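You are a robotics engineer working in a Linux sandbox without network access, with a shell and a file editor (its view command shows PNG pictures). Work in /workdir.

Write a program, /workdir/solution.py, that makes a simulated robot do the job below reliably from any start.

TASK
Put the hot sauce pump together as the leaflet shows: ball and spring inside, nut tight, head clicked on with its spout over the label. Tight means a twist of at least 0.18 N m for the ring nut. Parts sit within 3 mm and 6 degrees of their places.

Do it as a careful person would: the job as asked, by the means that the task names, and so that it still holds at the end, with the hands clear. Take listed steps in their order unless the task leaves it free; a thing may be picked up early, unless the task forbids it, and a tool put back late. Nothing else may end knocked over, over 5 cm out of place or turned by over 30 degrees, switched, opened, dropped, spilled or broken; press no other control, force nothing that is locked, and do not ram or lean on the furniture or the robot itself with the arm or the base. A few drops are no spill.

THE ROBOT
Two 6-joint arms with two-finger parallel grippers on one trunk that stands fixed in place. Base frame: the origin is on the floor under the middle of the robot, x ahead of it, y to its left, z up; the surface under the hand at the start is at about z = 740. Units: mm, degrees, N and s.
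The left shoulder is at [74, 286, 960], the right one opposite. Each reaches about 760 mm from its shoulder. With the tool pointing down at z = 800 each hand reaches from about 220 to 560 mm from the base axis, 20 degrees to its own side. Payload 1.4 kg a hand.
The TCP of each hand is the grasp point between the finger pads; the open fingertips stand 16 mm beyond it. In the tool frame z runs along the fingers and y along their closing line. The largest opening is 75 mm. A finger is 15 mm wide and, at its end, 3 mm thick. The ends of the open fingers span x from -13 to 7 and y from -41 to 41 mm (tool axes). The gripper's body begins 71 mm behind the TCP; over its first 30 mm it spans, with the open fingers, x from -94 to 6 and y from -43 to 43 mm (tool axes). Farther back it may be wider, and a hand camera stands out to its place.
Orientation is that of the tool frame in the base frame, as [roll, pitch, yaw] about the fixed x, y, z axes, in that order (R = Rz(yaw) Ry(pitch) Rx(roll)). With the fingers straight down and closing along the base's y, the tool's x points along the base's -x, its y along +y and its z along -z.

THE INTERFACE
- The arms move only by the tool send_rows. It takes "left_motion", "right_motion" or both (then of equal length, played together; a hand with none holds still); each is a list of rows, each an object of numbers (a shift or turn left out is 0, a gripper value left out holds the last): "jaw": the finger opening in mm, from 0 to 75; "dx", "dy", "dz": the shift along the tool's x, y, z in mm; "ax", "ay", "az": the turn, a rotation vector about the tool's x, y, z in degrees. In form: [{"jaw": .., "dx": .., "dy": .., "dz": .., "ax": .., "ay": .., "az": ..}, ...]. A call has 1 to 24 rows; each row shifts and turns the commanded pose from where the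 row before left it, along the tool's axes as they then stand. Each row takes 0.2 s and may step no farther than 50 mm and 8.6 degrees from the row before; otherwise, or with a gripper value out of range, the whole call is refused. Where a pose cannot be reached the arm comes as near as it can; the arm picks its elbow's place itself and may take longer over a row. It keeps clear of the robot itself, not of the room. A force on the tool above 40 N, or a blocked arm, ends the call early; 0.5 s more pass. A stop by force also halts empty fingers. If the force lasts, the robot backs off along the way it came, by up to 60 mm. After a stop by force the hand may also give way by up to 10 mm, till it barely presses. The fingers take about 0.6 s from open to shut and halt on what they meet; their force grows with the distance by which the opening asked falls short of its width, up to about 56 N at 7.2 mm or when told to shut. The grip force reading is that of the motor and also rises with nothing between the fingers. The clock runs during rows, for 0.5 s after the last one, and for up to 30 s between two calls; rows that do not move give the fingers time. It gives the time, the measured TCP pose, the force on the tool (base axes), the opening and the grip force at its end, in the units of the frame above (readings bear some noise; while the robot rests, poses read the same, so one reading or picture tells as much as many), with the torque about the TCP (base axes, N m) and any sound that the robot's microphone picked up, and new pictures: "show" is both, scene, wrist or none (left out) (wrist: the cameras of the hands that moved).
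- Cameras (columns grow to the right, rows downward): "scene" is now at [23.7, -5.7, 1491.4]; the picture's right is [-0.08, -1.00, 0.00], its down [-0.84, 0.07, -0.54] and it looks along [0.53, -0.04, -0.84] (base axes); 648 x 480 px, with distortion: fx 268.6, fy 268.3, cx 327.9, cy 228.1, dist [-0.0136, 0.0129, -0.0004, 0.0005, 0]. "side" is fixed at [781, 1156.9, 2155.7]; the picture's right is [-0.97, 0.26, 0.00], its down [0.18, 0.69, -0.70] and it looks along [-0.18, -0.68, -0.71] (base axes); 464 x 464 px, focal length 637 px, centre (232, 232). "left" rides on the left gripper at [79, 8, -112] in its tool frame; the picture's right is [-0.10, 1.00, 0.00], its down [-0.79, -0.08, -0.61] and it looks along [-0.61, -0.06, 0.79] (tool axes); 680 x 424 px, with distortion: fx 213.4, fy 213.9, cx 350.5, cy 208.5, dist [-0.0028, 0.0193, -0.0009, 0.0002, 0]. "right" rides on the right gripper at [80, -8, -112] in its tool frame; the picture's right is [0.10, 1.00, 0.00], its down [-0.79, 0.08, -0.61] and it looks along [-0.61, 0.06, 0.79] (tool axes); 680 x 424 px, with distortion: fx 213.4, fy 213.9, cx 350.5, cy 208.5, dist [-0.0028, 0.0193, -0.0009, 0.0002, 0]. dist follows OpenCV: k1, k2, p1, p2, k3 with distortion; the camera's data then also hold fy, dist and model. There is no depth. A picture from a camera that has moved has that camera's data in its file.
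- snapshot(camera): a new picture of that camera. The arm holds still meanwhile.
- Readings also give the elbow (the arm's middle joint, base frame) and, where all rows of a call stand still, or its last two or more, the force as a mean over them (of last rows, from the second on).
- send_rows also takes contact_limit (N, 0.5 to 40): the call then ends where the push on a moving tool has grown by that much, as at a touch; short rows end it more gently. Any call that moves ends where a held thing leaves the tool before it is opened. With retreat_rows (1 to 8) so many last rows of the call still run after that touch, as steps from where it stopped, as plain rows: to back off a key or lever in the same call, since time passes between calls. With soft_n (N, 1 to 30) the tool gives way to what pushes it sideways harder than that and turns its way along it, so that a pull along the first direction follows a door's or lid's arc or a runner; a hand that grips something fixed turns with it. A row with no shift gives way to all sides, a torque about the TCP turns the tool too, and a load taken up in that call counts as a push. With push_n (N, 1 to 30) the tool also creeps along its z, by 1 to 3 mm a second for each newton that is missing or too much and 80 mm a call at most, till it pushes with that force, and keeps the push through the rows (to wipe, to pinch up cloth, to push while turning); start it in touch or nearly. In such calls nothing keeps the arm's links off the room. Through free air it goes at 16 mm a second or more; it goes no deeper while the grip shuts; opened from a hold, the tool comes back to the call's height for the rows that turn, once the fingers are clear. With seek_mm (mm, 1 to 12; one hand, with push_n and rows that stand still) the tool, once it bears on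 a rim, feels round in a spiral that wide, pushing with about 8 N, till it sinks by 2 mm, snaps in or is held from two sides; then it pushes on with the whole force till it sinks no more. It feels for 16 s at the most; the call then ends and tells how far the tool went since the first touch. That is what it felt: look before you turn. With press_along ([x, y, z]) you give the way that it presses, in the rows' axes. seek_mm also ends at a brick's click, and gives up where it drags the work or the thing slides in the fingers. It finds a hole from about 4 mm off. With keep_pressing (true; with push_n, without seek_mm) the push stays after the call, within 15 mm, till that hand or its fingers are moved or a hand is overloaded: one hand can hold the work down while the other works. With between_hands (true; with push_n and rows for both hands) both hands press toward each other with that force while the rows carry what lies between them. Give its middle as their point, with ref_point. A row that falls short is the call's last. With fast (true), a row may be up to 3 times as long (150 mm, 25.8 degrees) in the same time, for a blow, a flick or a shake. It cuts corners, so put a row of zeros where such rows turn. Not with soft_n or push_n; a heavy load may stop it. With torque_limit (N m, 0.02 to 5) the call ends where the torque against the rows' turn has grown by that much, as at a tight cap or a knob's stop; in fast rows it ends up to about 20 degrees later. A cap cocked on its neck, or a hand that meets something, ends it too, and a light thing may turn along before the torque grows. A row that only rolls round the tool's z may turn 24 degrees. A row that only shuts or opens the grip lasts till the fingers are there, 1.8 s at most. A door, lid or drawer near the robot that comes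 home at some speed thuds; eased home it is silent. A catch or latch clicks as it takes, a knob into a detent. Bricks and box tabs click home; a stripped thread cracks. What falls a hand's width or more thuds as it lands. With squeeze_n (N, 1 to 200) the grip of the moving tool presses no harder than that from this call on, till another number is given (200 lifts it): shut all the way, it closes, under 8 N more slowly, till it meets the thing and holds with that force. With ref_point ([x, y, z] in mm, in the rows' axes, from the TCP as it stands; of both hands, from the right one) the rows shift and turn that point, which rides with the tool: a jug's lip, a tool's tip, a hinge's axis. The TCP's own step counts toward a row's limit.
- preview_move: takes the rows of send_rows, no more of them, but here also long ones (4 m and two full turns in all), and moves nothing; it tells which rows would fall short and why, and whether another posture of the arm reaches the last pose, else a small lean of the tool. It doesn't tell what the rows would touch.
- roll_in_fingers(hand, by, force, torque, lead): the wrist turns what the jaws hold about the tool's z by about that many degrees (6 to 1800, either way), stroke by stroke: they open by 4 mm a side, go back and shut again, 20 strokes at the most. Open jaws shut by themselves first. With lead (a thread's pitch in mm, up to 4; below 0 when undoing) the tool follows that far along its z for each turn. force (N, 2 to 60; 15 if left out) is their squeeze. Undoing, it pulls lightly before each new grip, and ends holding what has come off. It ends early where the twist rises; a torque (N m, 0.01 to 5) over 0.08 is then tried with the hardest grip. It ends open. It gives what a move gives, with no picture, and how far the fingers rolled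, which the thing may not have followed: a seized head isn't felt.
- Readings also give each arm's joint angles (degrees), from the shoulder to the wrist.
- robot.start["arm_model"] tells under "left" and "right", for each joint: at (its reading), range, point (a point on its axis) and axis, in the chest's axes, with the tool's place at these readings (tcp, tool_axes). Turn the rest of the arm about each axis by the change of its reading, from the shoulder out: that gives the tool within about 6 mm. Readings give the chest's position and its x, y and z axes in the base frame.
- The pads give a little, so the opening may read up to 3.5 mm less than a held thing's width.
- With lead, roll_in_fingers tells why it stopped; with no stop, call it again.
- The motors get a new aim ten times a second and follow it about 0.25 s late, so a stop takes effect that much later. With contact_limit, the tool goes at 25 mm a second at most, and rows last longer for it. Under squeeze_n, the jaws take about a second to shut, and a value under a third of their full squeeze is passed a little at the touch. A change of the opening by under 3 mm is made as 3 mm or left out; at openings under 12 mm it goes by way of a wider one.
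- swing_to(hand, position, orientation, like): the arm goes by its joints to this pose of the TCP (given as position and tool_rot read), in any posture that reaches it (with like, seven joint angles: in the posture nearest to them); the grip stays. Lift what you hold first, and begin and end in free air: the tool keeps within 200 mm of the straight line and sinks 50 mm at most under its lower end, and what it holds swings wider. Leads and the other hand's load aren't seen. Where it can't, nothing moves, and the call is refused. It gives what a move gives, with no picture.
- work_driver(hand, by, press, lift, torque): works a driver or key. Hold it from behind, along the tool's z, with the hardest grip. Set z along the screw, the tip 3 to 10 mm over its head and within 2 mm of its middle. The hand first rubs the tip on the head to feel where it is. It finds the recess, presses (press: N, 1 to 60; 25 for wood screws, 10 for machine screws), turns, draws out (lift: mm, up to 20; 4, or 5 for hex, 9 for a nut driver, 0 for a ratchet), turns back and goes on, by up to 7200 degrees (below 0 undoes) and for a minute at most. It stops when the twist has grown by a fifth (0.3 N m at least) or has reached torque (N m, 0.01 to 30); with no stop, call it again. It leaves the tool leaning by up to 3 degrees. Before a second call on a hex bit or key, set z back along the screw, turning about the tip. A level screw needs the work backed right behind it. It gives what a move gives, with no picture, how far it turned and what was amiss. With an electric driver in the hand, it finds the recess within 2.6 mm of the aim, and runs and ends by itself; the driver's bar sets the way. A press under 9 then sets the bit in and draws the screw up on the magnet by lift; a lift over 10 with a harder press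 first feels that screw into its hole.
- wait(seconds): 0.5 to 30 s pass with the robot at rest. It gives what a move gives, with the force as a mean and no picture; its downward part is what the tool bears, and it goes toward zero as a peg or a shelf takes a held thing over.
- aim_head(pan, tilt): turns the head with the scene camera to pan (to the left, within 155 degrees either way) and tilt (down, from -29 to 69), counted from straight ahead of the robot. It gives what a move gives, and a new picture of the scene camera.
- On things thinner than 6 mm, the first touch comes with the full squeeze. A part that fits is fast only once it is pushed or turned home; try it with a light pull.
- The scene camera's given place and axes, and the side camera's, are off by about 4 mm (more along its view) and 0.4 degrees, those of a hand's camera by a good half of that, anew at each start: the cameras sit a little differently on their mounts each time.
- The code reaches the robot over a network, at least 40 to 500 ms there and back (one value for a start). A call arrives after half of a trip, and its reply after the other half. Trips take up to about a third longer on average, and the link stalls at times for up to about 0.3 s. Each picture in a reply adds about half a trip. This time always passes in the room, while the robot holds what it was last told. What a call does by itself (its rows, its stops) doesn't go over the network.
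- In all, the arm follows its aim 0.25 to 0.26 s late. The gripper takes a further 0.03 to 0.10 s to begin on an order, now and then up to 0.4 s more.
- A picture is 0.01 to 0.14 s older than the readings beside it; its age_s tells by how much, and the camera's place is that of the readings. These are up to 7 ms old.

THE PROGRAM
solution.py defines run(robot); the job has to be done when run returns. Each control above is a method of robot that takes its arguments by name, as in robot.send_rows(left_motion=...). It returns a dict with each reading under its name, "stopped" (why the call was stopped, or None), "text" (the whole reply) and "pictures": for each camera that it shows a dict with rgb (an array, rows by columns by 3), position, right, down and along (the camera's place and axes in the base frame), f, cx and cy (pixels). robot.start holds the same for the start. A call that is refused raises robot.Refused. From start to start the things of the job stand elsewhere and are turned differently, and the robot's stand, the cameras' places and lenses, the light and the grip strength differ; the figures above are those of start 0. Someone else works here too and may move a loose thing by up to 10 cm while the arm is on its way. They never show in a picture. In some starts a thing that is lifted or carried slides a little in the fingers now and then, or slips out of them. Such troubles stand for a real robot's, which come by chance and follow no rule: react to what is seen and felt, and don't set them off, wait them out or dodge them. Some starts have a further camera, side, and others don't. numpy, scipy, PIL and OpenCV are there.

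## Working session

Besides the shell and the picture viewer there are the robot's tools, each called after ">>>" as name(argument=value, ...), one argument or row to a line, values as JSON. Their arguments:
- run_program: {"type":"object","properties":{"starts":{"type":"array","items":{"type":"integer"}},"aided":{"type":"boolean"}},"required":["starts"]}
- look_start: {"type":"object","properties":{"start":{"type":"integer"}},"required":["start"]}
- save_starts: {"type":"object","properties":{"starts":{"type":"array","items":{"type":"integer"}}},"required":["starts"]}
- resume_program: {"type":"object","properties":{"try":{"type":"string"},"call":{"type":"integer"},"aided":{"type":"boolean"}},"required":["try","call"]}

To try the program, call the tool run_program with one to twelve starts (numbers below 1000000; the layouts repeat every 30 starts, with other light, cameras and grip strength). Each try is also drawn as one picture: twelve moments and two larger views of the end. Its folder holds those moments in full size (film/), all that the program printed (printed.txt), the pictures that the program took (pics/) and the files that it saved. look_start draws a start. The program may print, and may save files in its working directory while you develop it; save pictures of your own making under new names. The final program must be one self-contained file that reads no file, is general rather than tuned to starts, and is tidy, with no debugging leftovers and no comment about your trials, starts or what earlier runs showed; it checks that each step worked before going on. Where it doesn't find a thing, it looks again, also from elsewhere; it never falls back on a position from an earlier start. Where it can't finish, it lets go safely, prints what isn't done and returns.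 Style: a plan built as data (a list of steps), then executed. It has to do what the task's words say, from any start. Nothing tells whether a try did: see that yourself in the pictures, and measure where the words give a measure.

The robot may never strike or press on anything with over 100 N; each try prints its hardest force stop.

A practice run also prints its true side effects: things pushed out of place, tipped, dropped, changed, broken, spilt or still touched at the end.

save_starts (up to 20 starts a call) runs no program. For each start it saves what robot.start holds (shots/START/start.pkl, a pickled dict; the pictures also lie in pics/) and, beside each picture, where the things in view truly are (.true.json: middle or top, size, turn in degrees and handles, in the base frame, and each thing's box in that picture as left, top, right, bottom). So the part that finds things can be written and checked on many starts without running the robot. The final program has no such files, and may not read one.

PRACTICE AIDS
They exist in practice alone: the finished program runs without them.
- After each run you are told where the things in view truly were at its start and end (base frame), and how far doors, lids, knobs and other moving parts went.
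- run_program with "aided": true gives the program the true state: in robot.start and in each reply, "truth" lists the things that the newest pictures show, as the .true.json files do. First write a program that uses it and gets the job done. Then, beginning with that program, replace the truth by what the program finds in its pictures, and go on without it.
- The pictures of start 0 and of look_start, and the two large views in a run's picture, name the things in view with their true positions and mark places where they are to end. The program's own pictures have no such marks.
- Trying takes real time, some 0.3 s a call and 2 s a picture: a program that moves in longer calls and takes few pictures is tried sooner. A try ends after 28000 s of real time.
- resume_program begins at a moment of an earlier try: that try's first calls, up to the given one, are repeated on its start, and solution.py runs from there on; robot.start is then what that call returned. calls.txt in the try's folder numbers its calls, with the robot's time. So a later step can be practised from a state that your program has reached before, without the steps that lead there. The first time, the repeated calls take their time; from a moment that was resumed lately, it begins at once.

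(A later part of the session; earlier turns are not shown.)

```bash
cd /workdir; cat src/e_view.py src/f_world.py src/g_rig.py
```

```text
# --------------------------------------------------------------------------- fitting shapes to pictures

EDGE_NOISE = 0.45       # px
OUTLINE_BIAS = 0.25     # px by which blur may swell or shrink a whole outline
WIRY_BIAS = 2.0         # the same for an outline of texture
FARFETCHED = 6.0        # standard deviations from the expected pose beyond which a fit is not believed


def sampled(image, pixels):
    """The image's values at any array of pixel places."""
    places = np.asarray(pixels, np.float32).reshape(-1, 2)
    rows = np.zeros((len(places) // 512 + 1, 512, 2), np.float32)
    rows.reshape(-1, 2)[:len(places)] = places
    values = cv2.remap(image, rows, None, cv2.INTER_LINEAR).reshape((-1,) + image.shape[2:])
    return values[:len(places)].reshape(np.shape(pixels)[:-1] + image.shape[2:])


def step_up(value, threshold, softness):
    return np.clip(0.5 + (value - threshold) / (2 * softness), 0, 1)


class View:
    """One picture of a hand's camera. Points are given in the camera's frame."""

    def __init__(self, picture):
        self.focal = np.array([picture["f"], picture.get("fy", picture["f"])], float)
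        self.centre = np.array([picture["cx"], picture["cy"]], float)
        self.lens = np.array(picture.get("dist", np.zeros(5)), float)
        self.colour = cv2.GaussianBlur(picture["rgb"].astype(np.float32), (0, 0), 0.7)
        self.slope = np.dstack([cv2.Sobel(self.colour, -1, *order, ksize=1) / 2 for order in ((1, 0), (0, 1))])
        self.busy = np.sqrt(2 * (self.slope ** 2).mean(2))
        self.knee = max(2.2, 2.5 * float(np.median(self.busy)))
        self.free = np.ones(self.busy.shape, np.uint8)

    def texture(self, contrast):
        """Near 1 in and between edges of this contrast that lie close together, near 0 on smooth or blue surfaces."""
        not_blue = cv2.dilate(step_up(self.colour[..., 0] / (self.colour[..., 2] + 1), 0.78, 0.08), np.ones((3, 3)))
        edgy = not_blue * self.busy ** 2 / (self.busy ** 2 + (contrast * self.knee) ** 2)
        closed = cv2.morphologyEx(edgy, cv2.MORPH_CLOSE, cv2.getStructuringElement(cv2.MORPH_ELLIPSE, (7, 7)))
        return cv2.GaussianBlur(closed, (0, 0), 0.8)

    @cached_property
    def wiry(self):
        return self.texture(2.5)

    def pixels(self, points):
        p = points[..., :2] / np.maximum(points[..., 2:], 1.0)
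        x, y = p[..., :1], p[..., 1:]
        k1, k2, p1, p2, k3 = self.lens
        r = np.minimum(x * x + y * y, 5.0)
        skew = np.concatenate([2 * p1 * x * y + p2 * (r + 2 * x * x), p1 * (r + 2 * y * y) + 2 * p2 * x * y], -1)
        return (p * (1 + r * (k1 + r * (k2 + r * k3))) + skew) * self.focal + self.centre

    def cover(self, hulls):
        """Leave out the parts of the picture that show these convex pieces."""
        for hull in hulls:
            cv2.fillConvexPoly(self.free, cv2.convexHull(np.round(self.pixels(hull)).astype(np.int32)), 0)
        self.free = cv2.erode(self.free, np.ones((5, 5), np.uint8))

    def shows(self, points):
        pixels = np.round(self.pixels(points)).astype(int)
        inside = (points[..., 2] > 20) & (pixels >= 4).all(-1) & (pixels < np.array(self.free.shape[::-1]) - 4).all(-1)
        inside &= np.linalg.norm(points[..., :2], axis=-1) < 2 * points[..., 2]
        pixels[~inside] = 0
        return inside & (self.free[pixels[..., 1], pixels[..., 0]] > 0)

    def strength(self, pixels, normals, outline, tint):
        """How much of an edge lies across each normal, at each of the places given for it (edge, place, 2)."""
        if tint is WIRY:
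            inner, outer = (sampled(self.wiry, pixels + beyond * normals) for beyond in (0.3, 2.3))
            return 8 * self.knee * np.maximum(inner - outer, 0)
        dx, dy = sampled(self.slope[..., :3], pixels), sampled(self.slope[..., 3:], pixels)
        nx, ny = normals[..., :1], normals[..., 1:]
        across, along = dx * nx + dy * ny, dy * nx - dx * ny
        value = np.sqrt((across ** 2).mean(-1)) - 0.7 * np.sqrt((along ** 2).mean(-1))
        return np.where(outline & (across @ np.array(tint, np.float32) > 0), 0, np.maximum(value, 0))


@dataclass
class Edges:
    """A shape's edge points that a view should show."""
    points: np.ndarray
    pixels: np.ndarray
    normals: np.ndarray
    outline: np.ndarray
    share: float


def edges_in(view, shape, pose, blockers=(), spacing=2.5):
    eye = inverse(pose)[:3, 3]
    points, tangents, outward, outline = shape.edges(eye, max(1.0, spacing * norm(eye) / view.focal[0]))
    facing = shape.depth(eye, points + 0.15 * outward + 0.3 * unit(eye - points)) < 0.05
    points, tangents, outward, outline = points[facing], tangents[facing], outward[facing], outline[facing]
    outline = outline > (shape.depth(eye, eye + 3 * (points + 0.7 * outward - eye)) > 0.05)
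    if shape.tint is WIRY:
        points, tangents, outward, outline = points[outline], tangents[outline], outward[outline], outline[outline]
    ahead = carry(pose, points)
    seen = view.shows(ahead)
    for other, back in blockers:
        if seen.any():
            seen[seen] = other.depth(back[:3, 3], carry(back, ahead[seen])) < 0.8
    pixels = view.pixels(ahead[seen])
    normals = unit(view.pixels(carry(pose, points[seen] + 0.1 * tangents[seen])) - pixels)[:, ::-1] * (-1, 1)
    side = ((view.pixels(carry(pose, points[seen] + 0.1 * outward[seen])) - pixels) * normals).sum(1)
    return Edges(points[seen], pixels, normals * np.sign(side)[:, None], outline[seen], seen.sum() / max(len(seen), 1))


def nearest_edges(view, edges, tint, reach):
    """For each edge point the offset along its normal to the likeliest edge in the picture, and its weight."""
    offsets = np.arange(-math.ceil(2.5 * reach) - 1, math.ceil(2.5 * reach) + 2.0)
    places = edges.pixels[:, None] + offsets[:, None] * edges.normals[:, None]
    value = view.strength(places, edges.normals[:, None], edges.outline[:, None], tint)
    inner = value[:, 1:-1]
    weight = ((inner >= value[:, :-2]) & (inner > value[:, 2:])) * inner ** 2 / (inner ** 2 + view.knee ** 2)
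    i, j = np.arange(len(value)), (weight * np.exp(-0.5 * (offsets[1:-1] / reach) ** 2)).argmax(1)
    a, b, c = value[i, j], value[i, j + 1], value[i, j + 2]
    return offsets[j + 1] + np.clip(0.5 * (a - c) / np.minimum(a - 2 * b + c, -1e-6), -0.5, 0.5), weight[i, j]


def pixel_rates(view, edges, pose):
    """How far each edge point moves along its normal as the pose is nudged."""
    ahead = carry(pose, edges.points)
    lateral = edges.normals * view.focal / ahead[:, 2:]
    rates = np.c_[lateral, -(lateral * ahead[:, :2]).sum(1) / ahead[:, 2]]
    return np.c_[rates, np.radians(np.cross(ahead - pose[:3, 3], rates))]


@dataclass
class Fit:
    """A shape fitted to a view. For a step s from the expected pose, its misfit is s.weight.s - 2 pull.s."""
    pose: np.ndarray
    score: float = 0.0
    weight: np.ndarray = None
    pull: np.ndarray = None
    edges: Edges = None
    surprise: float = 0.0       # standard deviations from the expected pose


def fit_from(view, shape, pose, expected, spread, blockers, reaches):
    prior = np.zeros((7, 7))
    prior[:6, :6], prior[6, 6] = np.linalg.inv(spread), (WIRY_BIAS if shape.tint is WIRY else OUTLINE_BIAS) ** -2
    bias = 0.0
    for reach in reaches:
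        edges = edges_in(view, shape, pose, blockers)
        if len(edges.points) < 6:
            return Fit(pose)
        offsets, strength = nearest_edges(view, edges, shape.tint, reach)
        rates, step = np.c_[pixel_rates(view, edges, pose), edges.outline], np.r_[np.zeros(6), bias]
        so_far = np.r_[gap(pose, expected), 0.0]
        for _ in range(3):
            weights = strength / (1 + ((rates @ step - offsets) / (0.6 * reach)) ** 2) / EDGE_NOISE ** 2
            weight, pull = rates.T @ (rates * weights[:, None]), rates.T @ (weights * offsets)
            step = np.linalg.solve(weight + prior, pull - prior @ so_far)
        pose, bias = nudged(pose, step[:6]), step[6]
    surprise = math.sqrt(gap(pose, expected) @ prior[:6, :6] @ gap(pose, expected))
    if surprise > FARFETCHED:
        return Fit(expected, edges=edges)
    score = float(np.mean(strength * np.exp(-0.5 * ((rates @ step - offsets) / (0.9 if shape.tint is WIRY else 0.6)) ** 2)))
    pull = pull + weight @ so_far
    through_bias = weight[:6, 6] / (weight[6, 6] + prior[6, 6])
    weight, pull = weight[:6, :6] - np.outer(through_bias, weight[6, :6]), pull[:6] - through_bias * pull[6]
    return Fit(pose, score, weight, pull, edges, surprise)


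def likely_shifts(view, shape, pose, spread, blockers):
    """The likeliest nudges of the pose, within its spread, that slide the shape's image onto edges."""
    edges = edges_in(view, shape, pose, blockers, 4.0)
    if len(edges.points) < 5:
        return []
    middle = carry(pose, edges.points).mean(0)
    rates = pixel_rates(view, Edges(np.tile(edges.points.mean(0), (2, 1)), None, np.eye(2), None, 1), pose)
    scatter = rates @ spread @ rates.T + 0.3 * np.eye(2)
    reach = np.minimum(3.2 * np.sqrt(np.diag(scatter)), 45.0)
    if reach.max() < 3.5:
        return [np.zeros(6)]
    stride = 1.0 if reach.max() < 15 or middle[2] > 12 * np.ptp(edges.points, axis=0).max() else 1.5
    grid = np.stack(np.meshgrid(*[stride * np.arange(-int(r / stride), int(r / stride) + 1) for r in reach]), -1)
    pick = slice(None, None, len(edges.points) // 90 + 1)
    value = view.strength(edges.pixels[pick, None, None] + grid, edges.normals[pick, None, None],
                          edges.outline[pick, None, None], shape.tint)
    value = cv2.GaussianBlur((value / (value + 1.5 * view.knee)).mean(0), (0, 0), 0.9)
    value *= np.exp(-0.02 * np.einsum("...i,ij,...j", grid, np.linalg.inv(scatter), grid))
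    peaks = np.argwhere(value == ndimage.maximum_filter(value, 5))
    peaks = sorted(map(tuple, peaks), key=lambda p: -value[p])[:3]
    return [spread @ rates.T @ np.linalg.solve(scatter, grid[p]) for p in peaks if value[p] >= 0.6 * value[peaks[0]]]


def fit_shape(view, shape, expected, spread, blockers=()):
    """The best fit of a shape whose pose is expected with this covariance."""
    edges = edges_in(view, shape, expected, blockers, 6.0)
    if len(edges.points) < 4:
        return Fit(expected)
    rates = pixel_rates(view, edges, expected)
    doubt = math.sqrt(np.einsum("ij,jk,ik->i", rates, spread, rates).max())
    widest = min(doubt, 0.08 * np.ptp(edges.pixels, axis=0).max())
    reaches = [r for r in (6, 4, 3, 2) if r < 1.5 * widest] + [1.4, 1, 1]
    fits = [fit_from(view, shape, nudged(expected, step), expected, spread, blockers, reaches)
            for step in likely_shifts(view, shape, expected, spread, blockers)]
    return max(fits + [Fit(expected, edges=edges)], key=lambda fit: fit.score)


# --------------------------------------------------------------------------- what is known, as a Kalman filter
# Its state holds each arm's joint errors (lasting offsets, and play that changes with every move),
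# each camera's seat on its hand, and each thing's pose on what carries it.

JOINT_OFFSET = np.array([1.0, 1.0, 1.0, 2.2, 2.2, 2.2])
JOINT_PLAY = np.array([0.18, 0.08, 0.08, 0.1, 0.1, 0.12])
CAMERA_SEAT = (2.2, 2.2, 2.2, 0.3, 0.3, 0.3)
ON_TABLE = (8.0, 8.0, 0.15, 0.1, 0.1, 4.0)
JOSTLED = np.array([5.0, 5.0, 0.05, 0.05, 0.05, 3.0])
SLID = np.array([2.0, 0.4, 3.0, 1.0, 6.0, 4.0])
GOOD_FIT = 0.36
GLIMPSE = 0.22
CLOSE_RANGE = 220.0     # within this the ball shows a plain outline too


def camera_of(hand):
    return hand + " camera"


@dataclass
class Node:
    slot: slice
    parent: str = None
    pose: np.ndarray = None


class World:
    def __init__(self):
        names = [camera_of(hand) for hand in HANDS] + list(KINDS)
        self.nodes = {hand: Node(slice(12 * i, 12 * i + 12)) for i, hand in enumerate(HANDS)}
        self.nodes.update({name: Node(slice(24 + 6 * i, 30 + 6 * i)) for i, name in enumerate(names)})
        self.cov = np.diag(np.r_[JOINT_OFFSET, JOINT_PLAY, JOINT_OFFSET, JOINT_PLAY, np.ones(6 * len(names))] ** 2)
        self.joints = {}
        self.error = {hand: np.zeros(12) for hand in HANDS}

    def known(self):
        return [name for name in KINDS if self.root(name) in HANDS or self.nodes[self.root(name)].pose is not None]

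    def standing(self):
        return [name for name in self.known() if self.root(name) not in HANDS]

    def held_by(self, hand):
        return next((name for name in self.known() if self.nodes[name].parent == hand), None)

    def root(self, name):
        parent = self.nodes[name].parent
        return name if parent is None else self.root(parent)

    def posture(self, hand):
        return self.joints[hand] + self.error[hand][:6] + self.error[hand][6:]

    def pose(self, name):
        if name is None:
            return np.eye(4)
        if name in HANDS:
            return tool_pose(name, self.posture(name))
        return self.pose(self.nodes[name].parent) @ self.nodes[name].pose

    def put(self, name, pose, spread, parent=None):
        """Set a pose anew, given in the base frame, with spreads along and about its parent's axes."""
        node = self.nodes[name]
        node.parent, node.pose = parent, inverse(self.pose(parent)) @ pose
        self.cov[node.slot, :] = self.cov[:, node.slot] = 0
        self.loosen(name, spread)

    def loosen(self, name, spread):
        slot = self.nodes[name].slot
        self.cov[slot, slot] += np.diag(np.square(spread)) if np.ndim(spread) == 1 else spread

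    def slacken(self, name, size=1.0):
        """Allow for an arm having bent, or for a thing having slid in the fingers or been jostled where it stands."""
        node = self.nodes[name]
        if name in HANDS:
            self.loosen(name, size * np.r_[np.zeros(6), 2.5 * JOINT_PLAY])
        elif node.parent in HANDS:
            about_tcp = np.eye(6)
            about_tcp[:3, 3:] = np.radians(np.cross(np.eye(3), node.pose[:3, 3] - 8 * Z)).T
            self.loosen(name, about_tcp @ np.diag(np.square(size * SLID)) @ about_tcp.T)
        else:
            self.loosen(name, size * JOSTLED)

    def forget(self, name):
        self.nodes[name].parent = self.nodes[name].pose = None

    def adopt(self, other):
        self.nodes, self.cov, self.error = other.nodes, other.cov, other.error

    def arm_moved(self, hand, joints, shaken=False, drift=0.008):
        travel = np.abs(joints - self.joints.get(hand, joints))
        kept = np.r_[np.ones(6), np.exp(-(travel + 2.0 * shaken) / 0.4)]
        slot = self.nodes[hand].slot
        self.joints[hand] = joints
        self.error[hand] *= kept
        self.cov[slot, :] *= kept[:, None]
        self.cov[:, slot] *= kept
        play = np.sqrt(JOINT_PLAY ** 2 * (1 - kept[6:] ** 2) + 0.02 ** 2)
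        self.loosen(hand, np.r_[np.full(6, drift * math.sqrt(travel.sum())), play])

    def revisit(self, shot):
        """Take the arm to stand as it stood for an earlier picture."""
        self.arm_moved(shot.hand, shot.joints, drift=0.0)
        self.slacken(shot.hand, 0.7)

    def camera_at(self, shot):
        return tool_pose(shot.hand, shot.joints + self.error[shot.hand][:6]) @ self.nodes[camera_of(shot.hand)].pose

    def motion(self, name, point):
        """How a point that rides on a node shifts and turns with each element of the state."""
        rates = np.zeros((6, len(self.cov)))
        while name is not None:
            node = self.nodes[name]
            if name in HANDS:
                for i, (place, axes) in enumerate(joint_frames(name, self.posture(name))):
                    axis = joint_sign(name, i) * axes[:, JOINT_AXIS[i]]
                    column = np.r_[np.radians(np.cross(axis, point - place)), axis]
                    rates[:, node.slot.start + i] = rates[:, node.slot.start + 6 + i] = column
            else:
                axes, lever = self.pose(node.parent)[:3, :3], point - self.pose(name)[:3, 3]
                rates[:, node.slot] = np.block([[axes, np.radians(np.cross(axes.T, lever)).T], [0 * axes, axes]])
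            name = node.parent
        return rates

    def seen_from(self, name, observer):
        """A node's pose in another's frame, and how that is nudged by each element of the state."""
        pose, base = self.pose(name), self.pose(observer)
        rates = self.motion(name, pose[:3, 3]) - self.motion(observer, pose[:3, 3])
        return inverse(base) @ pose, np.kron(np.eye(2), base[:3, :3].T) @ rates

    def blockers(self, camera, name):
        """The other things that may stand in the line of sight to this one."""
        eye = self.pose(camera)
        target = carry(inverse(eye) @ self.pose(name), Z * KINDS[name].height / 2)
        found = []
        for other in self.known():
            pose = inverse(eye) @ self.pose(other)
            middle = carry(pose, Z * KINDS[other].height / 2)
            nearest = target * np.clip(middle @ target / (target @ target), 0, 1)
            sizes = [math.hypot(KINDS[n].radius, KINDS[n].height / 2) for n in (name, other)]
            if other != name and norm(middle - nearest) < sum(sizes):
                found.append((KINDS[other].shape, inverse(pose)))
        return found

    def fit(self, view, hand, name, shape=None):
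        """Fit a thing where it is expected in a hand's picture."""
        expected, rates = self.seen_from(name, camera_of(hand))
        blockers = [] if shape else self.blockers(camera_of(hand), name)
        spread = rates @ self.cov @ rates.T + self.doubt(name, expected)
        shapes = [shape or KINDS[name].shape]
        if name == BALL and norm(expected[:3, 3]) < CLOSE_RANGE:
            shapes.append(Shape(shapes[0].solids))
        return max((fit_shape(view, each, expected, spread, blockers) for each in shapes), key=lambda fit: fit.score)

    def absorb(self, hand, name, fit):
        """Take in a fit that was made just now."""
        expected, rates = self.seen_from(name, camera_of(hand))
        spread = rates @ self.cov @ rates.T + self.doubt(name, expected)
        gain = self.cov @ rates.T @ np.linalg.inv(np.eye(6) + fit.weight @ spread)
        change = gain @ fit.pull
        self.cov -= gain @ fit.weight @ rates @ self.cov
        self.cov = (self.cov + self.cov.T) / 2
        for key, node in self.nodes.items():
            if key in HANDS:
                self.error[key] += change[node.slot]
            elif node.pose is not None:
                node.pose = nudged(node.pose, change[node.slot])

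    def doubt(self, name, pose):
        """Covariance of the errors that remain in a fit however many edges it has. They grow with the range,
        and are greater for a small thing half hidden by the fingers."""
        distance, ray = norm(pose[:3, 3]), unit(pose[:3, 3])
        across, along, turned = max(distance, 120) / 900, distance / (25 if name == BALL else 80 if name == HEAD else 350), 0.15
        if self.nodes[name].parent in HANDS and name not in BULKY:
            across, along, turned = (0.8, 7.0, 3.0) if KINDS[name].shape.tint is WIRY else (0.3, 3.0, 1.5)
        doubt = np.diag(np.repeat([across, turned], 3) ** 2)
        doubt[:3, :3] += np.outer(ray, ray) * along ** 2
        return doubt


# --------------------------------------------------------------------------- moving the arms
# Postures are true joint angles; the motors are told them less the joint offsets known so far.
# The joints stick, so moves that must end accurately carry a fading shake that frees them.

STIFFNESS = np.array([1.4, 1.4, 1.4, 0.175, 0.175, 0.175])     # N m a degree
SHAKE = np.array([0.6, 1.5, -1.5, 1.4, 1.1, 2.2])
ROW_NAMES = ("dx", "dy", "dz", "ax", "ay", "az")
ROWS_A_CALL = 24
OPEN = 75.0


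class Trouble(Exception):
    """A step did not go as it should."""


def between(a, b, share):
    return nudged(a, share * gap(b, a))


class Rig:
    def __init__(self, robot, world):
        self.robot, self.world = robot, world
        self.reply, self.aim, self.goal, self.trim = None, {}, {}, {hand: np.zeros(6) for hand in HANDS}
        self.sounds = ""
        self.take(robot.start)
        for hand in HANDS:
            self.lose_aim(hand)

    def take(self, reply, shaken=None):
        self.reply = reply
        self.sounds += reply.get("text", "").partition("heard:")[2].partition("\n")[0]
        for hand in HANDS:
            self.world.arm_moved(hand, np.delete(np.array(reply[hand + "_joint angles"], float), 2), hand == shaken)
        return reply

    def width(self, hand):
        return self.reply[hand + "_width"]

    def target(self, hand):
        """The tool pose that the arm was last sent to."""
        return tool_pose(hand, self.goal[hand])

    def read_pose(self, hand):
        axes = Rotation.from_euler("xyz", self.reply[hand + "_tool_rot"], degrees=True).as_matrix()
        return frame(self.reply[hand + "_position"], axes)

    def lose_aim(self, hand):
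        """After a move that the robot ended by itself, carry on from where the arm stands."""
        self.aim[hand] = tool_pose(hand, self.world.joints[hand])
        self.goal[hand] = self.world.posture(hand)

    def motor_angles(self, hand, postures):
        return np.clip(postures - self.world.error[hand][:6] + self.trim[hand], JOINT_LOW + 0.5, JOINT_HIGH - 0.5)

    def play(self, hand, postures, extra=0.0, jaw=None, shaken=False, **options):
        """Send one row for each posture, with extra degrees on top of each."""
        postures = np.array(postures)
        rows = []
        for pose in tool_pose(hand, self.motor_angles(hand, postures) + extra):
            step = inverse(self.aim[hand]) @ pose
            count = math.ceil(max(norm(step[:3, 3]) / 48, norm(turn_of(step)) / 8.3, 0.1))
            for share in np.arange(count):
                part = inverse(between(np.eye(4), step, share / count)) @ between(np.eye(4), step, (share + 1) / count)
                rows.append(dict(zip(ROW_NAMES, map(float, np.r_[part[:3, 3], turn_of(part)]))))
            self.aim[hand] = pose
        self.goal[hand] = postures[-1]
        if jaw is not None:
            rows[0]["jaw"] = float(jaw)
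        show = options.pop("show", "none")
        for first in range(0, len(rows), ROWS_A_CALL):
            last = first + ROWS_A_CALL >= len(rows)
            reply = self.robot.send_rows(**{hand + "_motion": rows[first:first + ROWS_A_CALL]}, **options,
                                         show=show if last else "none")
            self.take(reply, hand if shaken else None)
            if reply["stopped"]:
                self.lose_aim(hand)
                raise Trouble(f"the {hand} arm stopped: {reply['stopped']}")
        return reply

    def hold(self, hand, count=1, **options):
        """Rows that leave the aim where it is."""
        row = {"dz": 0.0} if "jaw" not in options else {"jaw": float(options.pop("jaw"))}
        return self.take(self.robot.send_rows(**{hand + "_motion": [row] * count}, **options))

    def set_jaw(self, hand, opening, **options):
        self.hold(hand, 3, jaw=np.clip(opening, 0, OPEN), **options)

    def anchor(self, hand):
        """Tell the robot the aim outright, so that later rows start from a known pose."""
        angles = self.motor_angles(hand, self.goal[hand])
        pose = tool_pose(hand, angles)
        try:
            self.take(self.robot.swing_to(
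                hand=hand, position=pose[:3, 3].tolist(), like=np.insert(angles, 2, 0.0).tolist(),
                orientation=Rotation.from_matrix(pose[:3, :3]).as_euler("xyz", degrees=True).tolist()))
            self.aim[hand] = pose
        except self.robot.Refused:
            pass

    def line_to(self, hand, pose, pace):
        """Postures along the straight line from the present goal to a tool pose."""
        start = self.target(hand)
        step = gap(pose, start)
        count = math.ceil(max(norm(step[:3]) / pace, norm(step[3:]) / (pace / 4), 0.1))
        postures = posture_for(hand, np.array([nudged(start, step * (i + 1) / count) for i in range(count)]))
        if room_in_joints(postures).min() < -2:
            raise Trouble(f"the {hand} arm cannot reach that far")
        return postures

    def glide(self, hand, pose, pace=12.0, **options):
        return self.play(hand, self.line_to(hand, pose, pace), **options)

    def ease(self, hand, pose, pace=6.0, shake=1.0, fade=14, force=(0, 0, 0), **options):
        """Glide to a pose, exerting the force, under a shake that then fades out."""
        postures = self.line_to(hand, pose, pace)
        postures = np.r_[postures, np.tile(postures[-1], (fade + 1, 1))]
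        left = np.arange(len(postures))[::-1]
        beat = np.where((left[:, None] + np.array([1, 0, 0, 0, 1, 1])) // 2 % 2, 1, -1)
        size = SHAKE + (0, max(0.0, math.sin(math.radians(postures[-1, 1])) - 0.4), 0, 0, 0, 0)
        extra = shake * size * beat * np.minimum(left / fade, 1)[:, None] ** 0.8
        return self.play(hand, postures, extra + self.yielding(hand, postures[-1], force), shaken=True, **options)

    def feel_down(self, hand):
        """Let the robot feel for the hole under what the hand holds."""
        down = -self.world.pose(hand)[2, :3]
        self.hold(hand, 3, push_n=8, seek_mm=5, press_along=down.tolist())
        self.lose_aim(hand)
        self.anchor(hand)

    def learn_sag(self, hand):
        """After an eased move in free air: aim off by part of what the joints still fall short."""
        short = self.goal[hand] - self.world.joints[hand] - self.world.error[hand][:6]
        step = np.clip(short, -1.5, 1.5) * (0.3 + 0.5 * short ** 2 / (short ** 2 + 0.3))
        self.trim[hand] = np.clip(self.trim[hand] + step, -2.5, 2.5)

    def yielding(self, hand, posture, force):
        """Degrees by which to aim beyond a posture so that the TCP exerts this force."""
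        tcp = tool_pose(hand, posture)[:3, 3]
        torques = [joint_sign(hand, i) * axes[:, JOINT_AXIS[i]] @ np.cross(tcp - place, force) / 1000
                   for i, (place, axes) in enumerate(joint_frames(hand, posture))]
        return torques / STIFFNESS
```

```bash
cd /workdir; cat src/h_plan.py src/i_eyes.py
```

```text
# --------------------------------------------------------------------------- choosing grips, places and paths

HEADINGS = np.arange(0.0, 360.0, 5.0)
TILTS = np.r_[-135.0:-60:15, -60:0:10, 0:40:10, 38, 45, 50, 55, 60:136:15]
PLATFORM = Shape([Block(250, 480, 0, 895, at=frame((-80, 0, 0))), Round(70, 895, 1500)])
TABLE_FRONT = 215.0
SPOTS = np.array([(x, y, TABLE) for x in range(250, 560, 30) for y in range(-450, 361, 30)], float)
PARKED = np.array([-35.0, -10.0, 95.0, 70.0, 90.0, 0.0])
RAISED = np.array([0.0, 0.0, 72.0, 72.0, 90.0, 0.0])
HOVER = 45.0
LIFT = 35.0


@dataclass
class Move:
    """A way to take a thing and to put it down: the tool's pose on it as it is taken, and the tool's at the end."""
    cost: float = math.inf
    hand: str = None
    pinch: Pinch = None
    grip: np.ndarray = None
    tool: np.ndarray = None

    def goal(self):
        return self.tool @ inverse(self.grip)


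def cheapest(moves):
    return min([Move(), *moves], key=lambda move: move.cost)


def other_hand(hand):
    return HANDS[hand == HANDS[0]]


def reach_to(hand, points):
    return np.linalg.norm((points - SHOULDER[hand])[..., :2], axis=-1)


def is_lying(pose):
    return pose[2, 2] < 0.7


def on_table(pose):
    """The pose stood upright on the table."""
    return frame(flat(pose[:3, 3]) + TABLE * Z, swing_onto(pose[:3, 2], Z) @ pose[:3, :3])


def on_side(name):
    """The pose of a thing that lies with its middle over the origin."""
    height, tilt = KINDS[name].lying
    return frame((0, KINDS[name].height / 2, height), turn(tilt * X))


def pad_point(pinch):
    """The middle of the pads in the tool frame."""
    return np.array([np.interp(pinch.depth, (4, 10), (1.0, -2.5)), 0.0, FINGER_TIP - pinch.depth])


def grips_for(pinch):
    """Tool poses in a thing's frame, for each heading and tilt."""
    pad, axes = pad_point(pinch), pointing(HEADINGS[:, None], TILTS)
    height = np.maximum(pinch.height, pinch.floor - (axes @ (FINGER_CORNERS - pad).T)[..., 2, :].min(-1))
    return frames(height[..., None] * Z - axes @ pad, axes)


def rim_grips():
    """Tool poses in the jar's frame that take it by a wall."""
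    kind, grips = KINDS[JAR], []
    pot = kind.shape.solids[0]
    half = np.array([pot.half_x, pot.half_y, 0]) - pot.wall / 2
    for out, along in ((X, Y), (-X, Y), (Y, X), (-Y, X)):
        for share, way, tilt in itertools.product(np.arange(-0.6, 0.7, 0.2), (1, -1), (-15, 0, 15, 30, 45, 55, 65, 75)):
            axes = pointing(bearing(way * along), tilt)
            grips.append(frame(half * (out + share * along) + kind.pinch.height * Z - axes @ pad_point(kind.pinch), axes))
    return np.array(grips)


def wide_opening(pinch):
    return min(OPEN, pinch.width + max(26, 42 - pinch.width))


def thing_spheres(name, pose):
    """Spheres that cover a thing at this pose."""
    kind = KINDS[name]
    if name == LID:
        spheres = [(x, y, 8, 14) for x in (-46, -23, 0, 23, 46) for y in (-66, -44, -22, 0, 22, 44, 66)]
    elif name == JAR:
        spheres = [(x, y, z, 13) for x in np.linspace(-44, 44, 5) for y in np.linspace(-64, 64, 7) for z in (10, 35, 100)]
    elif name == HEAD:
        spheres = [(0, 0, 15, 20)] + [(0, y, 14, 14) for y in (-30, -52, -74, -94)]
    else:
        r = min(kind.radius, kind.height / 2)
        ring = spokes(6) * (kind.radius - r) if kind.radius > r + 3 else np.zeros((1, 3))
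        spheres = [(x, y, z, r) for x, y, _ in ring for z in np.linspace(r, kind.height - r, int(kind.height / r))]
    spheres = np.array(spheres, float)
    return np.c_[carry(pose, spheres[:, :3]), spheres[:, 3]]


def room_around(spheres, obstacles):
    """The least distance from the spheres to the obstacles."""
    return min([math.inf] + [(shape.distance(carry(inverse(pose), spheres[:, :3])) - spheres[:, 3]).min()
                             for shape, pose, _ in obstacles])


def spaced(hand, stops, pace=26.0):
    """Postures on the way through the stops, a row's length apart."""
    path = [stops[0]]
    for a, b in zip(stops, stops[1:]):
        fine = tool_pose(hand, a + np.linspace(0, 1, 9)[:, None] * (b - a))
        steps = np.abs([gap(p, q) for p, q in zip(fine, fine[1:])]).sum(0)
        count = math.ceil(max(norm(steps[:3]) / pace, norm(steps[3:]) / 6.5, np.abs(b - a).max() / 7))
        path += [a + (b - a) * (i + 1) / count for i in range(count)]
    return np.array(path + [stops[-1]])


class Planner:
    def __init__(self, world):
        self.world = world
        self.shunned = {}       # the space in which each lost bulky thing may now stand
        self.failed = []        # the hands and tool poses of the grips that were tried in vain since the last good one

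    def obstacle(self, name, pose=None):
        """A thing's shape, pose and outer radius."""
        kind = KINDS[name]
        return kind.shape, self.world.pose(name) if pose is None else pose, math.hypot(kind.radius, kind.height)

    def obstacles(self, without=None):
        standing = [name for name in self.world.standing() if name != without]
        return [(PLATFORM, np.eye(4), math.inf), *self.shunned.values(), *map(self.obstacle, standing)]

    def clearance(self, hand, postures, spheres, obstacles, other_posture=PARKED, floor=TABLE):
        """The least distance from the arm and its spheres to the table, the obstacles and the other arm."""
        centres, radii = arm_spheres(hand, postures, spheres)
        room = centres[..., 2] - floor
        for shape, pose, reach in obstacles:
            near = np.linalg.norm(centres - pose[:3, 3], axis=-1) < reach + radii + 40
            if near.any():
                room[near] = np.minimum(room[near], shape.distance(carry(inverse(pose), centres[near])))
        for centre, radius in zip(*arm_spheres(other_hand(hand), other_posture, np.array([(-20, 0, -90, 125.0)]))):
            room = np.minimum(room, np.linalg.norm(centres - centre, axis=-1) - radius)
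        return (room - radii).min(-1)

    def costs(self, hand, tools, rise, opening, obstacles, allowed=True):
        """The cost of each tool pose, which must also work when raised and when drawn back."""
        variants = [tools, frames(tools[..., :3, 3] + rise * Z, tools[..., :3, :3])]
        variants += [tools @ frame(-back * Z) for back in (HOVER / 2, HOVER)]
        postures = posture_for(hand, np.stack(variants, -3))
        room = room_in_joints(postures).min(-1)
        cost = np.full(room.shape, np.inf)
        able = (room > 3.5) & allowed
        if able.any():
            spheres = hand_spheres(opening)
            spheres[spheres[:, 2] > 5, 3] -= 4
            above = self.clearance(hand, postures[able][:, 0], spheres, [])
            clear = np.minimum(self.clearance(hand, postures[able], spheres, obstacles, floor=-math.inf), 16)
            wrist = np.abs(postures[able][:, 0] - JOINT_ZERO)
            fair = 60 / np.minimum(room[able], 20) + wrist[:, 4] / 12 + wrist[:, 5] / 40 + 20 / np.clip(above, 1, 16)
            fair += 40 / np.maximum(clear.min(-1) + 0.2 * clear.mean(-1), 1)
            cost[able] = np.where(np.minimum(clear.min(-1), above) > 2, fair, np.inf)
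        for tried_hand, tried in self.failed:
            cost += 5 * (tried_hand == hand) * (np.linalg.norm((tools - tried) * (1, 1, 1, 0.012), axis=(-2, -1)) < 0.5)
        return cost

    def best_move(self, name, pose, goals, rise=LIFT, steepest=180.0):
        """The cheapest way to take a thing from a pose to one of the goals."""
        kind, obstacles, moves = KINDS[name], self.obstacles(name), []
        pinch = kind.side_pinch if is_lying(pose) else kind.pinch
        grips, opening = grips_for(pinch), wide_opening(pinch)

        def level(at):
            return np.abs((at @ grips)[..., 2, 1]) < (0.1 if is_lying(at) else 1.0)

        for hand in HANDS:
            lean = np.degrees(np.arccos(np.clip(-(pose @ grips)[..., 2, 2], -1, 1)))
            pick = lean / 5 + self.costs(hand, pose @ grips, LIFT, opening, obstacles + [self.obstacle(name, pose)],
                                         level(pose) & (np.abs(TILTS) <= steepest) & (lean < 80))
            for goal in goals if np.isfinite(pick).any() else ():
                useful = np.isfinite(pick) if kind.symmetry else np.isfinite(pick).any(0)
                place = self.costs(hand, goal @ grips, rise, opening, obstacles, useful & level(goal))
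                spun = np.indices(place.shape)[0] if kind.symmetry else np.broadcast_to(place.argmin(0), place.shape)
                total = pick + np.take_along_axis(place, spun, 0)
                i, j = np.unravel_index(total.argmin(), total.shape)
                moves.append(Move(total[i, j], hand, pinch, grips[i, j], goal @ grips[spun[i, j], j]))
        return cheapest(moves)

    def free_spots(self, name, hands, reserved=(), lying=False):
        """Lists of poses in which a thing may be put at one free place each, the handiest places first."""
        kind, obstacles = KINDS[name], self.obstacles(name) + list(reserved)
        room = np.min([shape.distance(carry(inverse(pose), SPOTS + z * Z)) for shape, pose, _ in obstacles for z in (7, 100)], 0)
        stretch = np.min([np.abs(reach_to(hand, SPOTS) - 320) for hand in hands], 0)
        cost = np.linalg.norm(SPOTS - self.world.pose(name)[:3, 3], axis=1) / 250 + (stretch / 70) ** 2
        stance, period = (on_side(name), 360) if lying else (np.eye(4), kind.symmetry or 1)
        taken = []
        for spot in SPOTS[np.argsort(cost + 150 / np.clip(room, 1, 110))]:
            if all(norm(spot - other) > 40 for other in taken) and len(taken) < 40:
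                poses = [frame(spot, turn(yaw * Z)) @ stance for yaw in np.arange(0, period, 30)]
                footprints = [thing_spheres(name, pose) for pose in poses]
                poses = [pose for pose, spheres in zip(poses, footprints)
                         if (spheres[:, 0] - spheres[:, 3]).min() > TABLE_FRONT and room_around(spheres, obstacles) > 22]
                if poses:
                    taken.append(spot)
                    yield poses

    def relay(self, name, hands, onward=lambda pose: 0.0, reserved=()):
        """The best move to a free place near these hands; onward gives the cost of going on from there.
        A lying thing is stood up, or else laid where it can be stood up from."""
        pose = self.world.pose(name)

        def search(lying, further):
            moves = []
            for goals in self.free_spots(name, hands, reserved, lying):
                for some in [[goal] for goal in goals] if lying else [goals]:
                    move = self.best_move(name, pose, some)
                    if move.hand:
                        move.cost += min(further(move.goal()), 100.0) + 0.4 * len(moves)
                        moves.append(move)
                if sum(move.cost < 100 for move in moves) >= 4:
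                    break
            return cheapest(moves)

        move = search(False, onward)
        if move.hand or not is_lying(pose):
            return move
        upright = [goals[0] for goals in itertools.islice(self.free_spots(name, hands, reserved), 5)]
        return search(True, lambda laid: self.best_move(name, laid, upright).cost)

    def resting_place(self, hand, name):
        """A pose on the table to which a hand can bring what it holds."""
        held, obstacles = self.world.nodes[name].pose, self.obstacles()
        for lying in (False, True) if KINDS[name].lying else (False,):
            for goals in self.free_spots(name, [hand], lying=lying):
                spins = (0,) if KINDS[name].symmetry else HEADINGS
                goals = np.array([goal @ frame(axes=turn(spin * Z)) for goal in goals for spin in spins])
                costs = self.costs(hand, goals @ inverse(held), LIFT, OPEN, obstacles)
                if np.isfinite(costs.min()):
                    return goals[costs.argmin()]
        raise Trouble(f"there is no place to put the {name} down")

    def vantages(self, hand, name, tool):
        """Tool poses near this one at which the hand's camera has bare table behind the held thing, the best first."""
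        nodes, obstacles, kind = self.world.nodes, self.obstacles(), KINDS[name]
        tools = frames(tool[:3, 3] + np.concatenate([r * spokes(12) for r in (50, 90, 130)]), tool[:3, :3])
        costs = self.costs(hand, tools, 0, OPEN, obstacles)
        for i, pose in enumerate(tools):
            eye, middle = (pose @ nodes[camera_of(hand)].pose)[:3, 3], carry(pose @ nodes[name].pose, kind.height / 2 * Z)
            stretch = np.linspace(1, (eye[2] - TABLE) / (eye[2] - middle[2]), 12)[:, None]
            sight = np.c_[eye + stretch * (middle - eye), stretch * min(kind.radius + 6, 60 if name in BULKY else 30)]
            clutter = max(-room_around(sight, obstacles), TABLE_FRONT + sight[-1, 3] - sight[-1, 0], 0)
            costs[i] += norm(pose[:3, 3] - tool[:3, 3]) / 40 + clutter / 2
        found = []
        for pose in tools[np.argsort(costs)[:np.isfinite(costs).sum()]]:
            if all(norm(pose[:3, 3] - other[:3, 3]) > 80 for other in found):
                found.append(pose)
        return found[:3] or [tool]

    def jar_path(self):
        """The stops on the jar's cheapest way to where an arm can stand over it, and the parts in that way."""
        pose, others = self.world.pose(JAR), [name for name in self.world.standing() if name != JAR]
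        body = thing_spheres(JAR, frame(axes=pose[:3, :3]))
        shifts = np.stack(np.mgrid[-480:61:15, -330:331:15], -1)
        places = pose[:3, 3] + np.dstack([shifts, np.zeros(shifts.shape[:2])])
        centres = places[:, :, None] + body[:, :3]
        room = np.array([(shape.distance(carry(inverse(at), centres)) - body[:, 3]).min(-1)
                         for shape, at, _ in map(self.obstacle, others)])
        start = np.argwhere(~shifts.any(-1))[0]
        hits = room < np.minimum(20, room[:, start[0], start[1]] - 1)[:, None, None]
        crowds = room < np.where([is_lying(self.world.pose(name)) for name in others], 130, 40)[:, None, None]
        prices = np.array([math.inf if KINDS[name].pinch is None else 1.5 + (name in BULKY) for name in others])
        nearer, farther = np.sort([reach_to(hand, places) for hand in HANDS], 0)
        comfort = np.maximum(nearer - 350, 0) / 25 + 4 * step_up(farther, 455, 20)
        fit = (nearer > 250) & (nearer < 405) & ((centres[..., 0] - body[:, 3]).min(-1) > TABLE_FRONT)
        best = (math.inf, None, None)
        for end in np.argwhere(fit):
            for stops in ([start, end], [start, (end[0], start[1]), end], [start, (start[0], end[1]), end]):
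                line = np.concatenate([np.linspace(a, b, 30) for a, b in zip(stops, stops[1:])])
                cells = line.round().astype(int)
                blocking = hits[:, cells[:, 0], cells[:, 1]].any(1)
                blocking |= crowds[:, end[0], end[1]] & np.isfinite(prices) & (end != start).any()
                steps = 15 * np.linalg.norm(np.diff(line, axis=0), axis=1)
                length = steps @ (1 + np.maximum(nearer[cells[1:, 0], cells[1:, 1]] - 520, 0) / 40)
                cost = comfort[tuple(end)] + length / 120 + 0.6 * (length > 0) * len(stops) + prices[blocking].sum()
                if cost < best[0]:
                    best = (cost, [places[tuple(stop)] for stop in stops], list(itertools.compress(others, blocking)))
        if best[1] is None:
            raise Trouble("the jar cannot be brought within reach")
        return best[1:]

    def best_drag(self, end):
        """The best grip on the jar's wall for sliding it toward a place, and how far that grip takes it."""
        pose, grips, pinch, moves = self.world.pose(JAR), rim_grips(), KINDS[JAR].pinch, []
        way, obstacles = flat(end - pose[:3, 3]), self.obstacles(JAR)
        levers = grips[:, :3, 3] @ pose[:3, :3].T
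        awkward = np.abs(np.cross(unit(way), levers)[:, 2]) / 25 - levers @ unit(way) / 40 + 12 * (1 + grips[:, 2, 2])
        for hand in HANDS:
            cost = self.costs(hand, pose @ grips, 0, wide_opening(pinch), obstacles + [self.obstacle(JAR)])
            for share in (0.25, 0.5, 0.75, 1.0):
                there = moved(pose, share * way) @ grips
                cost = np.maximum(cost, self.costs(hand, there, 0, wide_opening(pinch), obstacles, np.isfinite(cost)))
                i = (cost + awkward).argmin()
                moves.append(Move(cost[i] + awkward[i] + 30 * (1 - share), hand, pinch, grips[i], there[i]))
        return cheapest(moves)

    def exits(self, hand, posture):
        """Ways out of a posture, as lists of stops: straight up for a stretch, then some way toward the raised posture."""
        pose = tool_pose(hand, posture)
        rises = posture_for(hand, frames(pose[:3, 3] + np.arange(30, 181, 30)[:, None] * Z, pose[:3, :3]))
        stops = [posture, *itertools.takewhile(lambda rise: room_in_joints(rise) > 0, rises)]
        return [stops[:count] + [stops[count - 1] + share * (RAISED - stops[count - 1]) * (0, 1, 1, 1, 0.5, 0)]
                for count in range(1, len(stops) + 1) for share in (0, 0.15, 0.3, 0.55, 1)]

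    def route(self, hand, start, end, opening):
        """Postures that lead from start to end, as directly as leaves room."""
        held, spheres, obstacles = self.world.held_by(hand), hand_spheres(opening), self.obstacles()
        if held:
            spheres = np.r_[spheres, thing_spheres(held, self.world.nodes[held].pose)]
        ends, other = np.array([start, end]), self.world.posture(other_hand(hand))
        at_ends = np.minimum(self.clearance(hand, ends, spheres, obstacles, other), 28) - 3

        def spare(stops):
            path = spaced(hand, stops)
            away = np.linalg.norm(tool_pose(hand, path)[:, None, :3, 3] - tool_pose(hand, ends)[:, :3, 3], axis=-1)
            needed = np.minimum((at_ends + 0.2 * away).min(1), 28)
            return min((self.clearance(hand, path, spheres, obstacles, other) - needed).min(), 0)

        def length(stops):
            return np.linalg.norm(np.diff(tool_pose(hand, spaced(hand, stops))[:, :3, 3], axis=0), axis=1).sum()

        best, most = [start, end], spare([start, end])
        if most < 0:
            leaving, arriving = ([(length(way), spare(way), way) for way in self.exits(hand, posture)] for posture in ends)
            pairs = sorted(itertools.product(leaving, arriving), key=lambda pair: pair[0][0] + pair[1][0])
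            for (_, out_spare, out), (_, in_spare, into) in pairs:
                if min(out_spare, in_spare) > most:
                    room = min(out_spare, in_spare, spare([out[-1], into[-1]]))
                    if room > most:
                        best, most = out + into[::-1], room
        if most < -12:
            raise Trouble(f"there is no free way for the {hand} arm")
        return spaced(hand, best)[1:]


# --------------------------------------------------------------------------- looking

TRACKING_RANGE = 430.0


class Eyes:
    def __init__(self, rig, world):
        self.rig, self.world = rig, world
        self.finger_fits = dict.fromkeys(HANDS, 0)
        self.view, self.scores, self.open_view = None, {}, {}
        self.ignored = {LEAFLET}
        for hand in HANDS:
            picture = rig.reply["pictures"][hand]
            axes = Rotation.from_matrix(np.c_[picture["right"], picture["down"], picture["along"]]).as_matrix()
            seat = inverse(rig.read_pose(hand)) @ frame(picture["position"], axes)
            world.put(camera_of(hand), world.pose(hand) @ seat, CAMERA_SEAT, hand)

    def develop(self, hand):
        """The hand's picture in the latest reply, with its own gripper left out."""
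        world, opening = self.world, self.rig.width(hand)
        view = View(self.rig.reply["pictures"][hand])
        if self.finger_fits[hand] < 4 and opening > 70:
            fit = world.fit(view, hand, hand, finger_outline(opening))
            if fit.score > 0.55:
                world.absorb(hand, hand, fit)
                self.finger_fits[hand] += 1
        view.cover([carry(inverse(world.nodes[camera_of(hand)].pose), hull) for hull in gripper_hulls(opening)])
        if opening > 70:
            self.open_view[hand] = view
        return view

    def study(self, hand, ignore=None):
        """Bring what is known up to date from the latest picture; gives the score of each thing that it should show."""
        world = self.world
        self.view, self.scores = self.develop(hand), {}
        for name in world.known():
            eye = inverse(world.seen_from(name, camera_of(hand))[0])[:3, 3]
            edge_on = name == JAR and eye[2] < KINDS[JAR].height + 20
            if name not in self.ignored and name != ignore and norm(eye) < TRACKING_RANGE and not edge_on:
                self.track(hand, name)
        return self.scores

    def track(self, hand, name, closely=False):
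        """Fit a thing where it is expected; if it is loose and fits badly there, also a little way off.
        A held thing looks the same in every picture, so its fit counts only when asked for or when it has slid."""
        world, parent = self.world, self.world.nodes[name].parent
        fit, news = world.fit(self.view, hand, name), closely or parent != hand
        if fit.edges is None or fit.edges.share < 0.2:
            return
        if (fit.score < 0.68 or fit.surprise > 3.5) and parent not in KINDS:
            strict = world.cov.copy()
            steepness = unit(world.pose(camera_of(hand))[:3, 3] - world.pose(name)[:3, 3])[2]
            world.slacken(name, 1.0 if parent else min(steepness / 0.55, 1.0) ** 2)
            if parent != hand and max(self.scores.values(), default=0) < 0.68:
                world.slacken(hand)
            shifted = world.fit(self.view, hand, name)
            turned = norm(gap(shifted.pose, world.seen_from(name, camera_of(hand))[0])[3:]) if parent == hand else 0.0
            if shifted.score > max(fit.score + (0.08 if fit.surprise < 3.5 else -0.02), np.interp(turned, (3, 12), (0.48, 0.62))):
                fit, news = shifted, True
            else:
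                world.cov = strict
        self.scores[name] = fit.score
        if news and fit.score > GOOD_FIT:
            world.absorb(hand, name, fit)

    def look(self, hand):
        self.rig.hold(hand, show="wrist")
        return self.study(hand)
```

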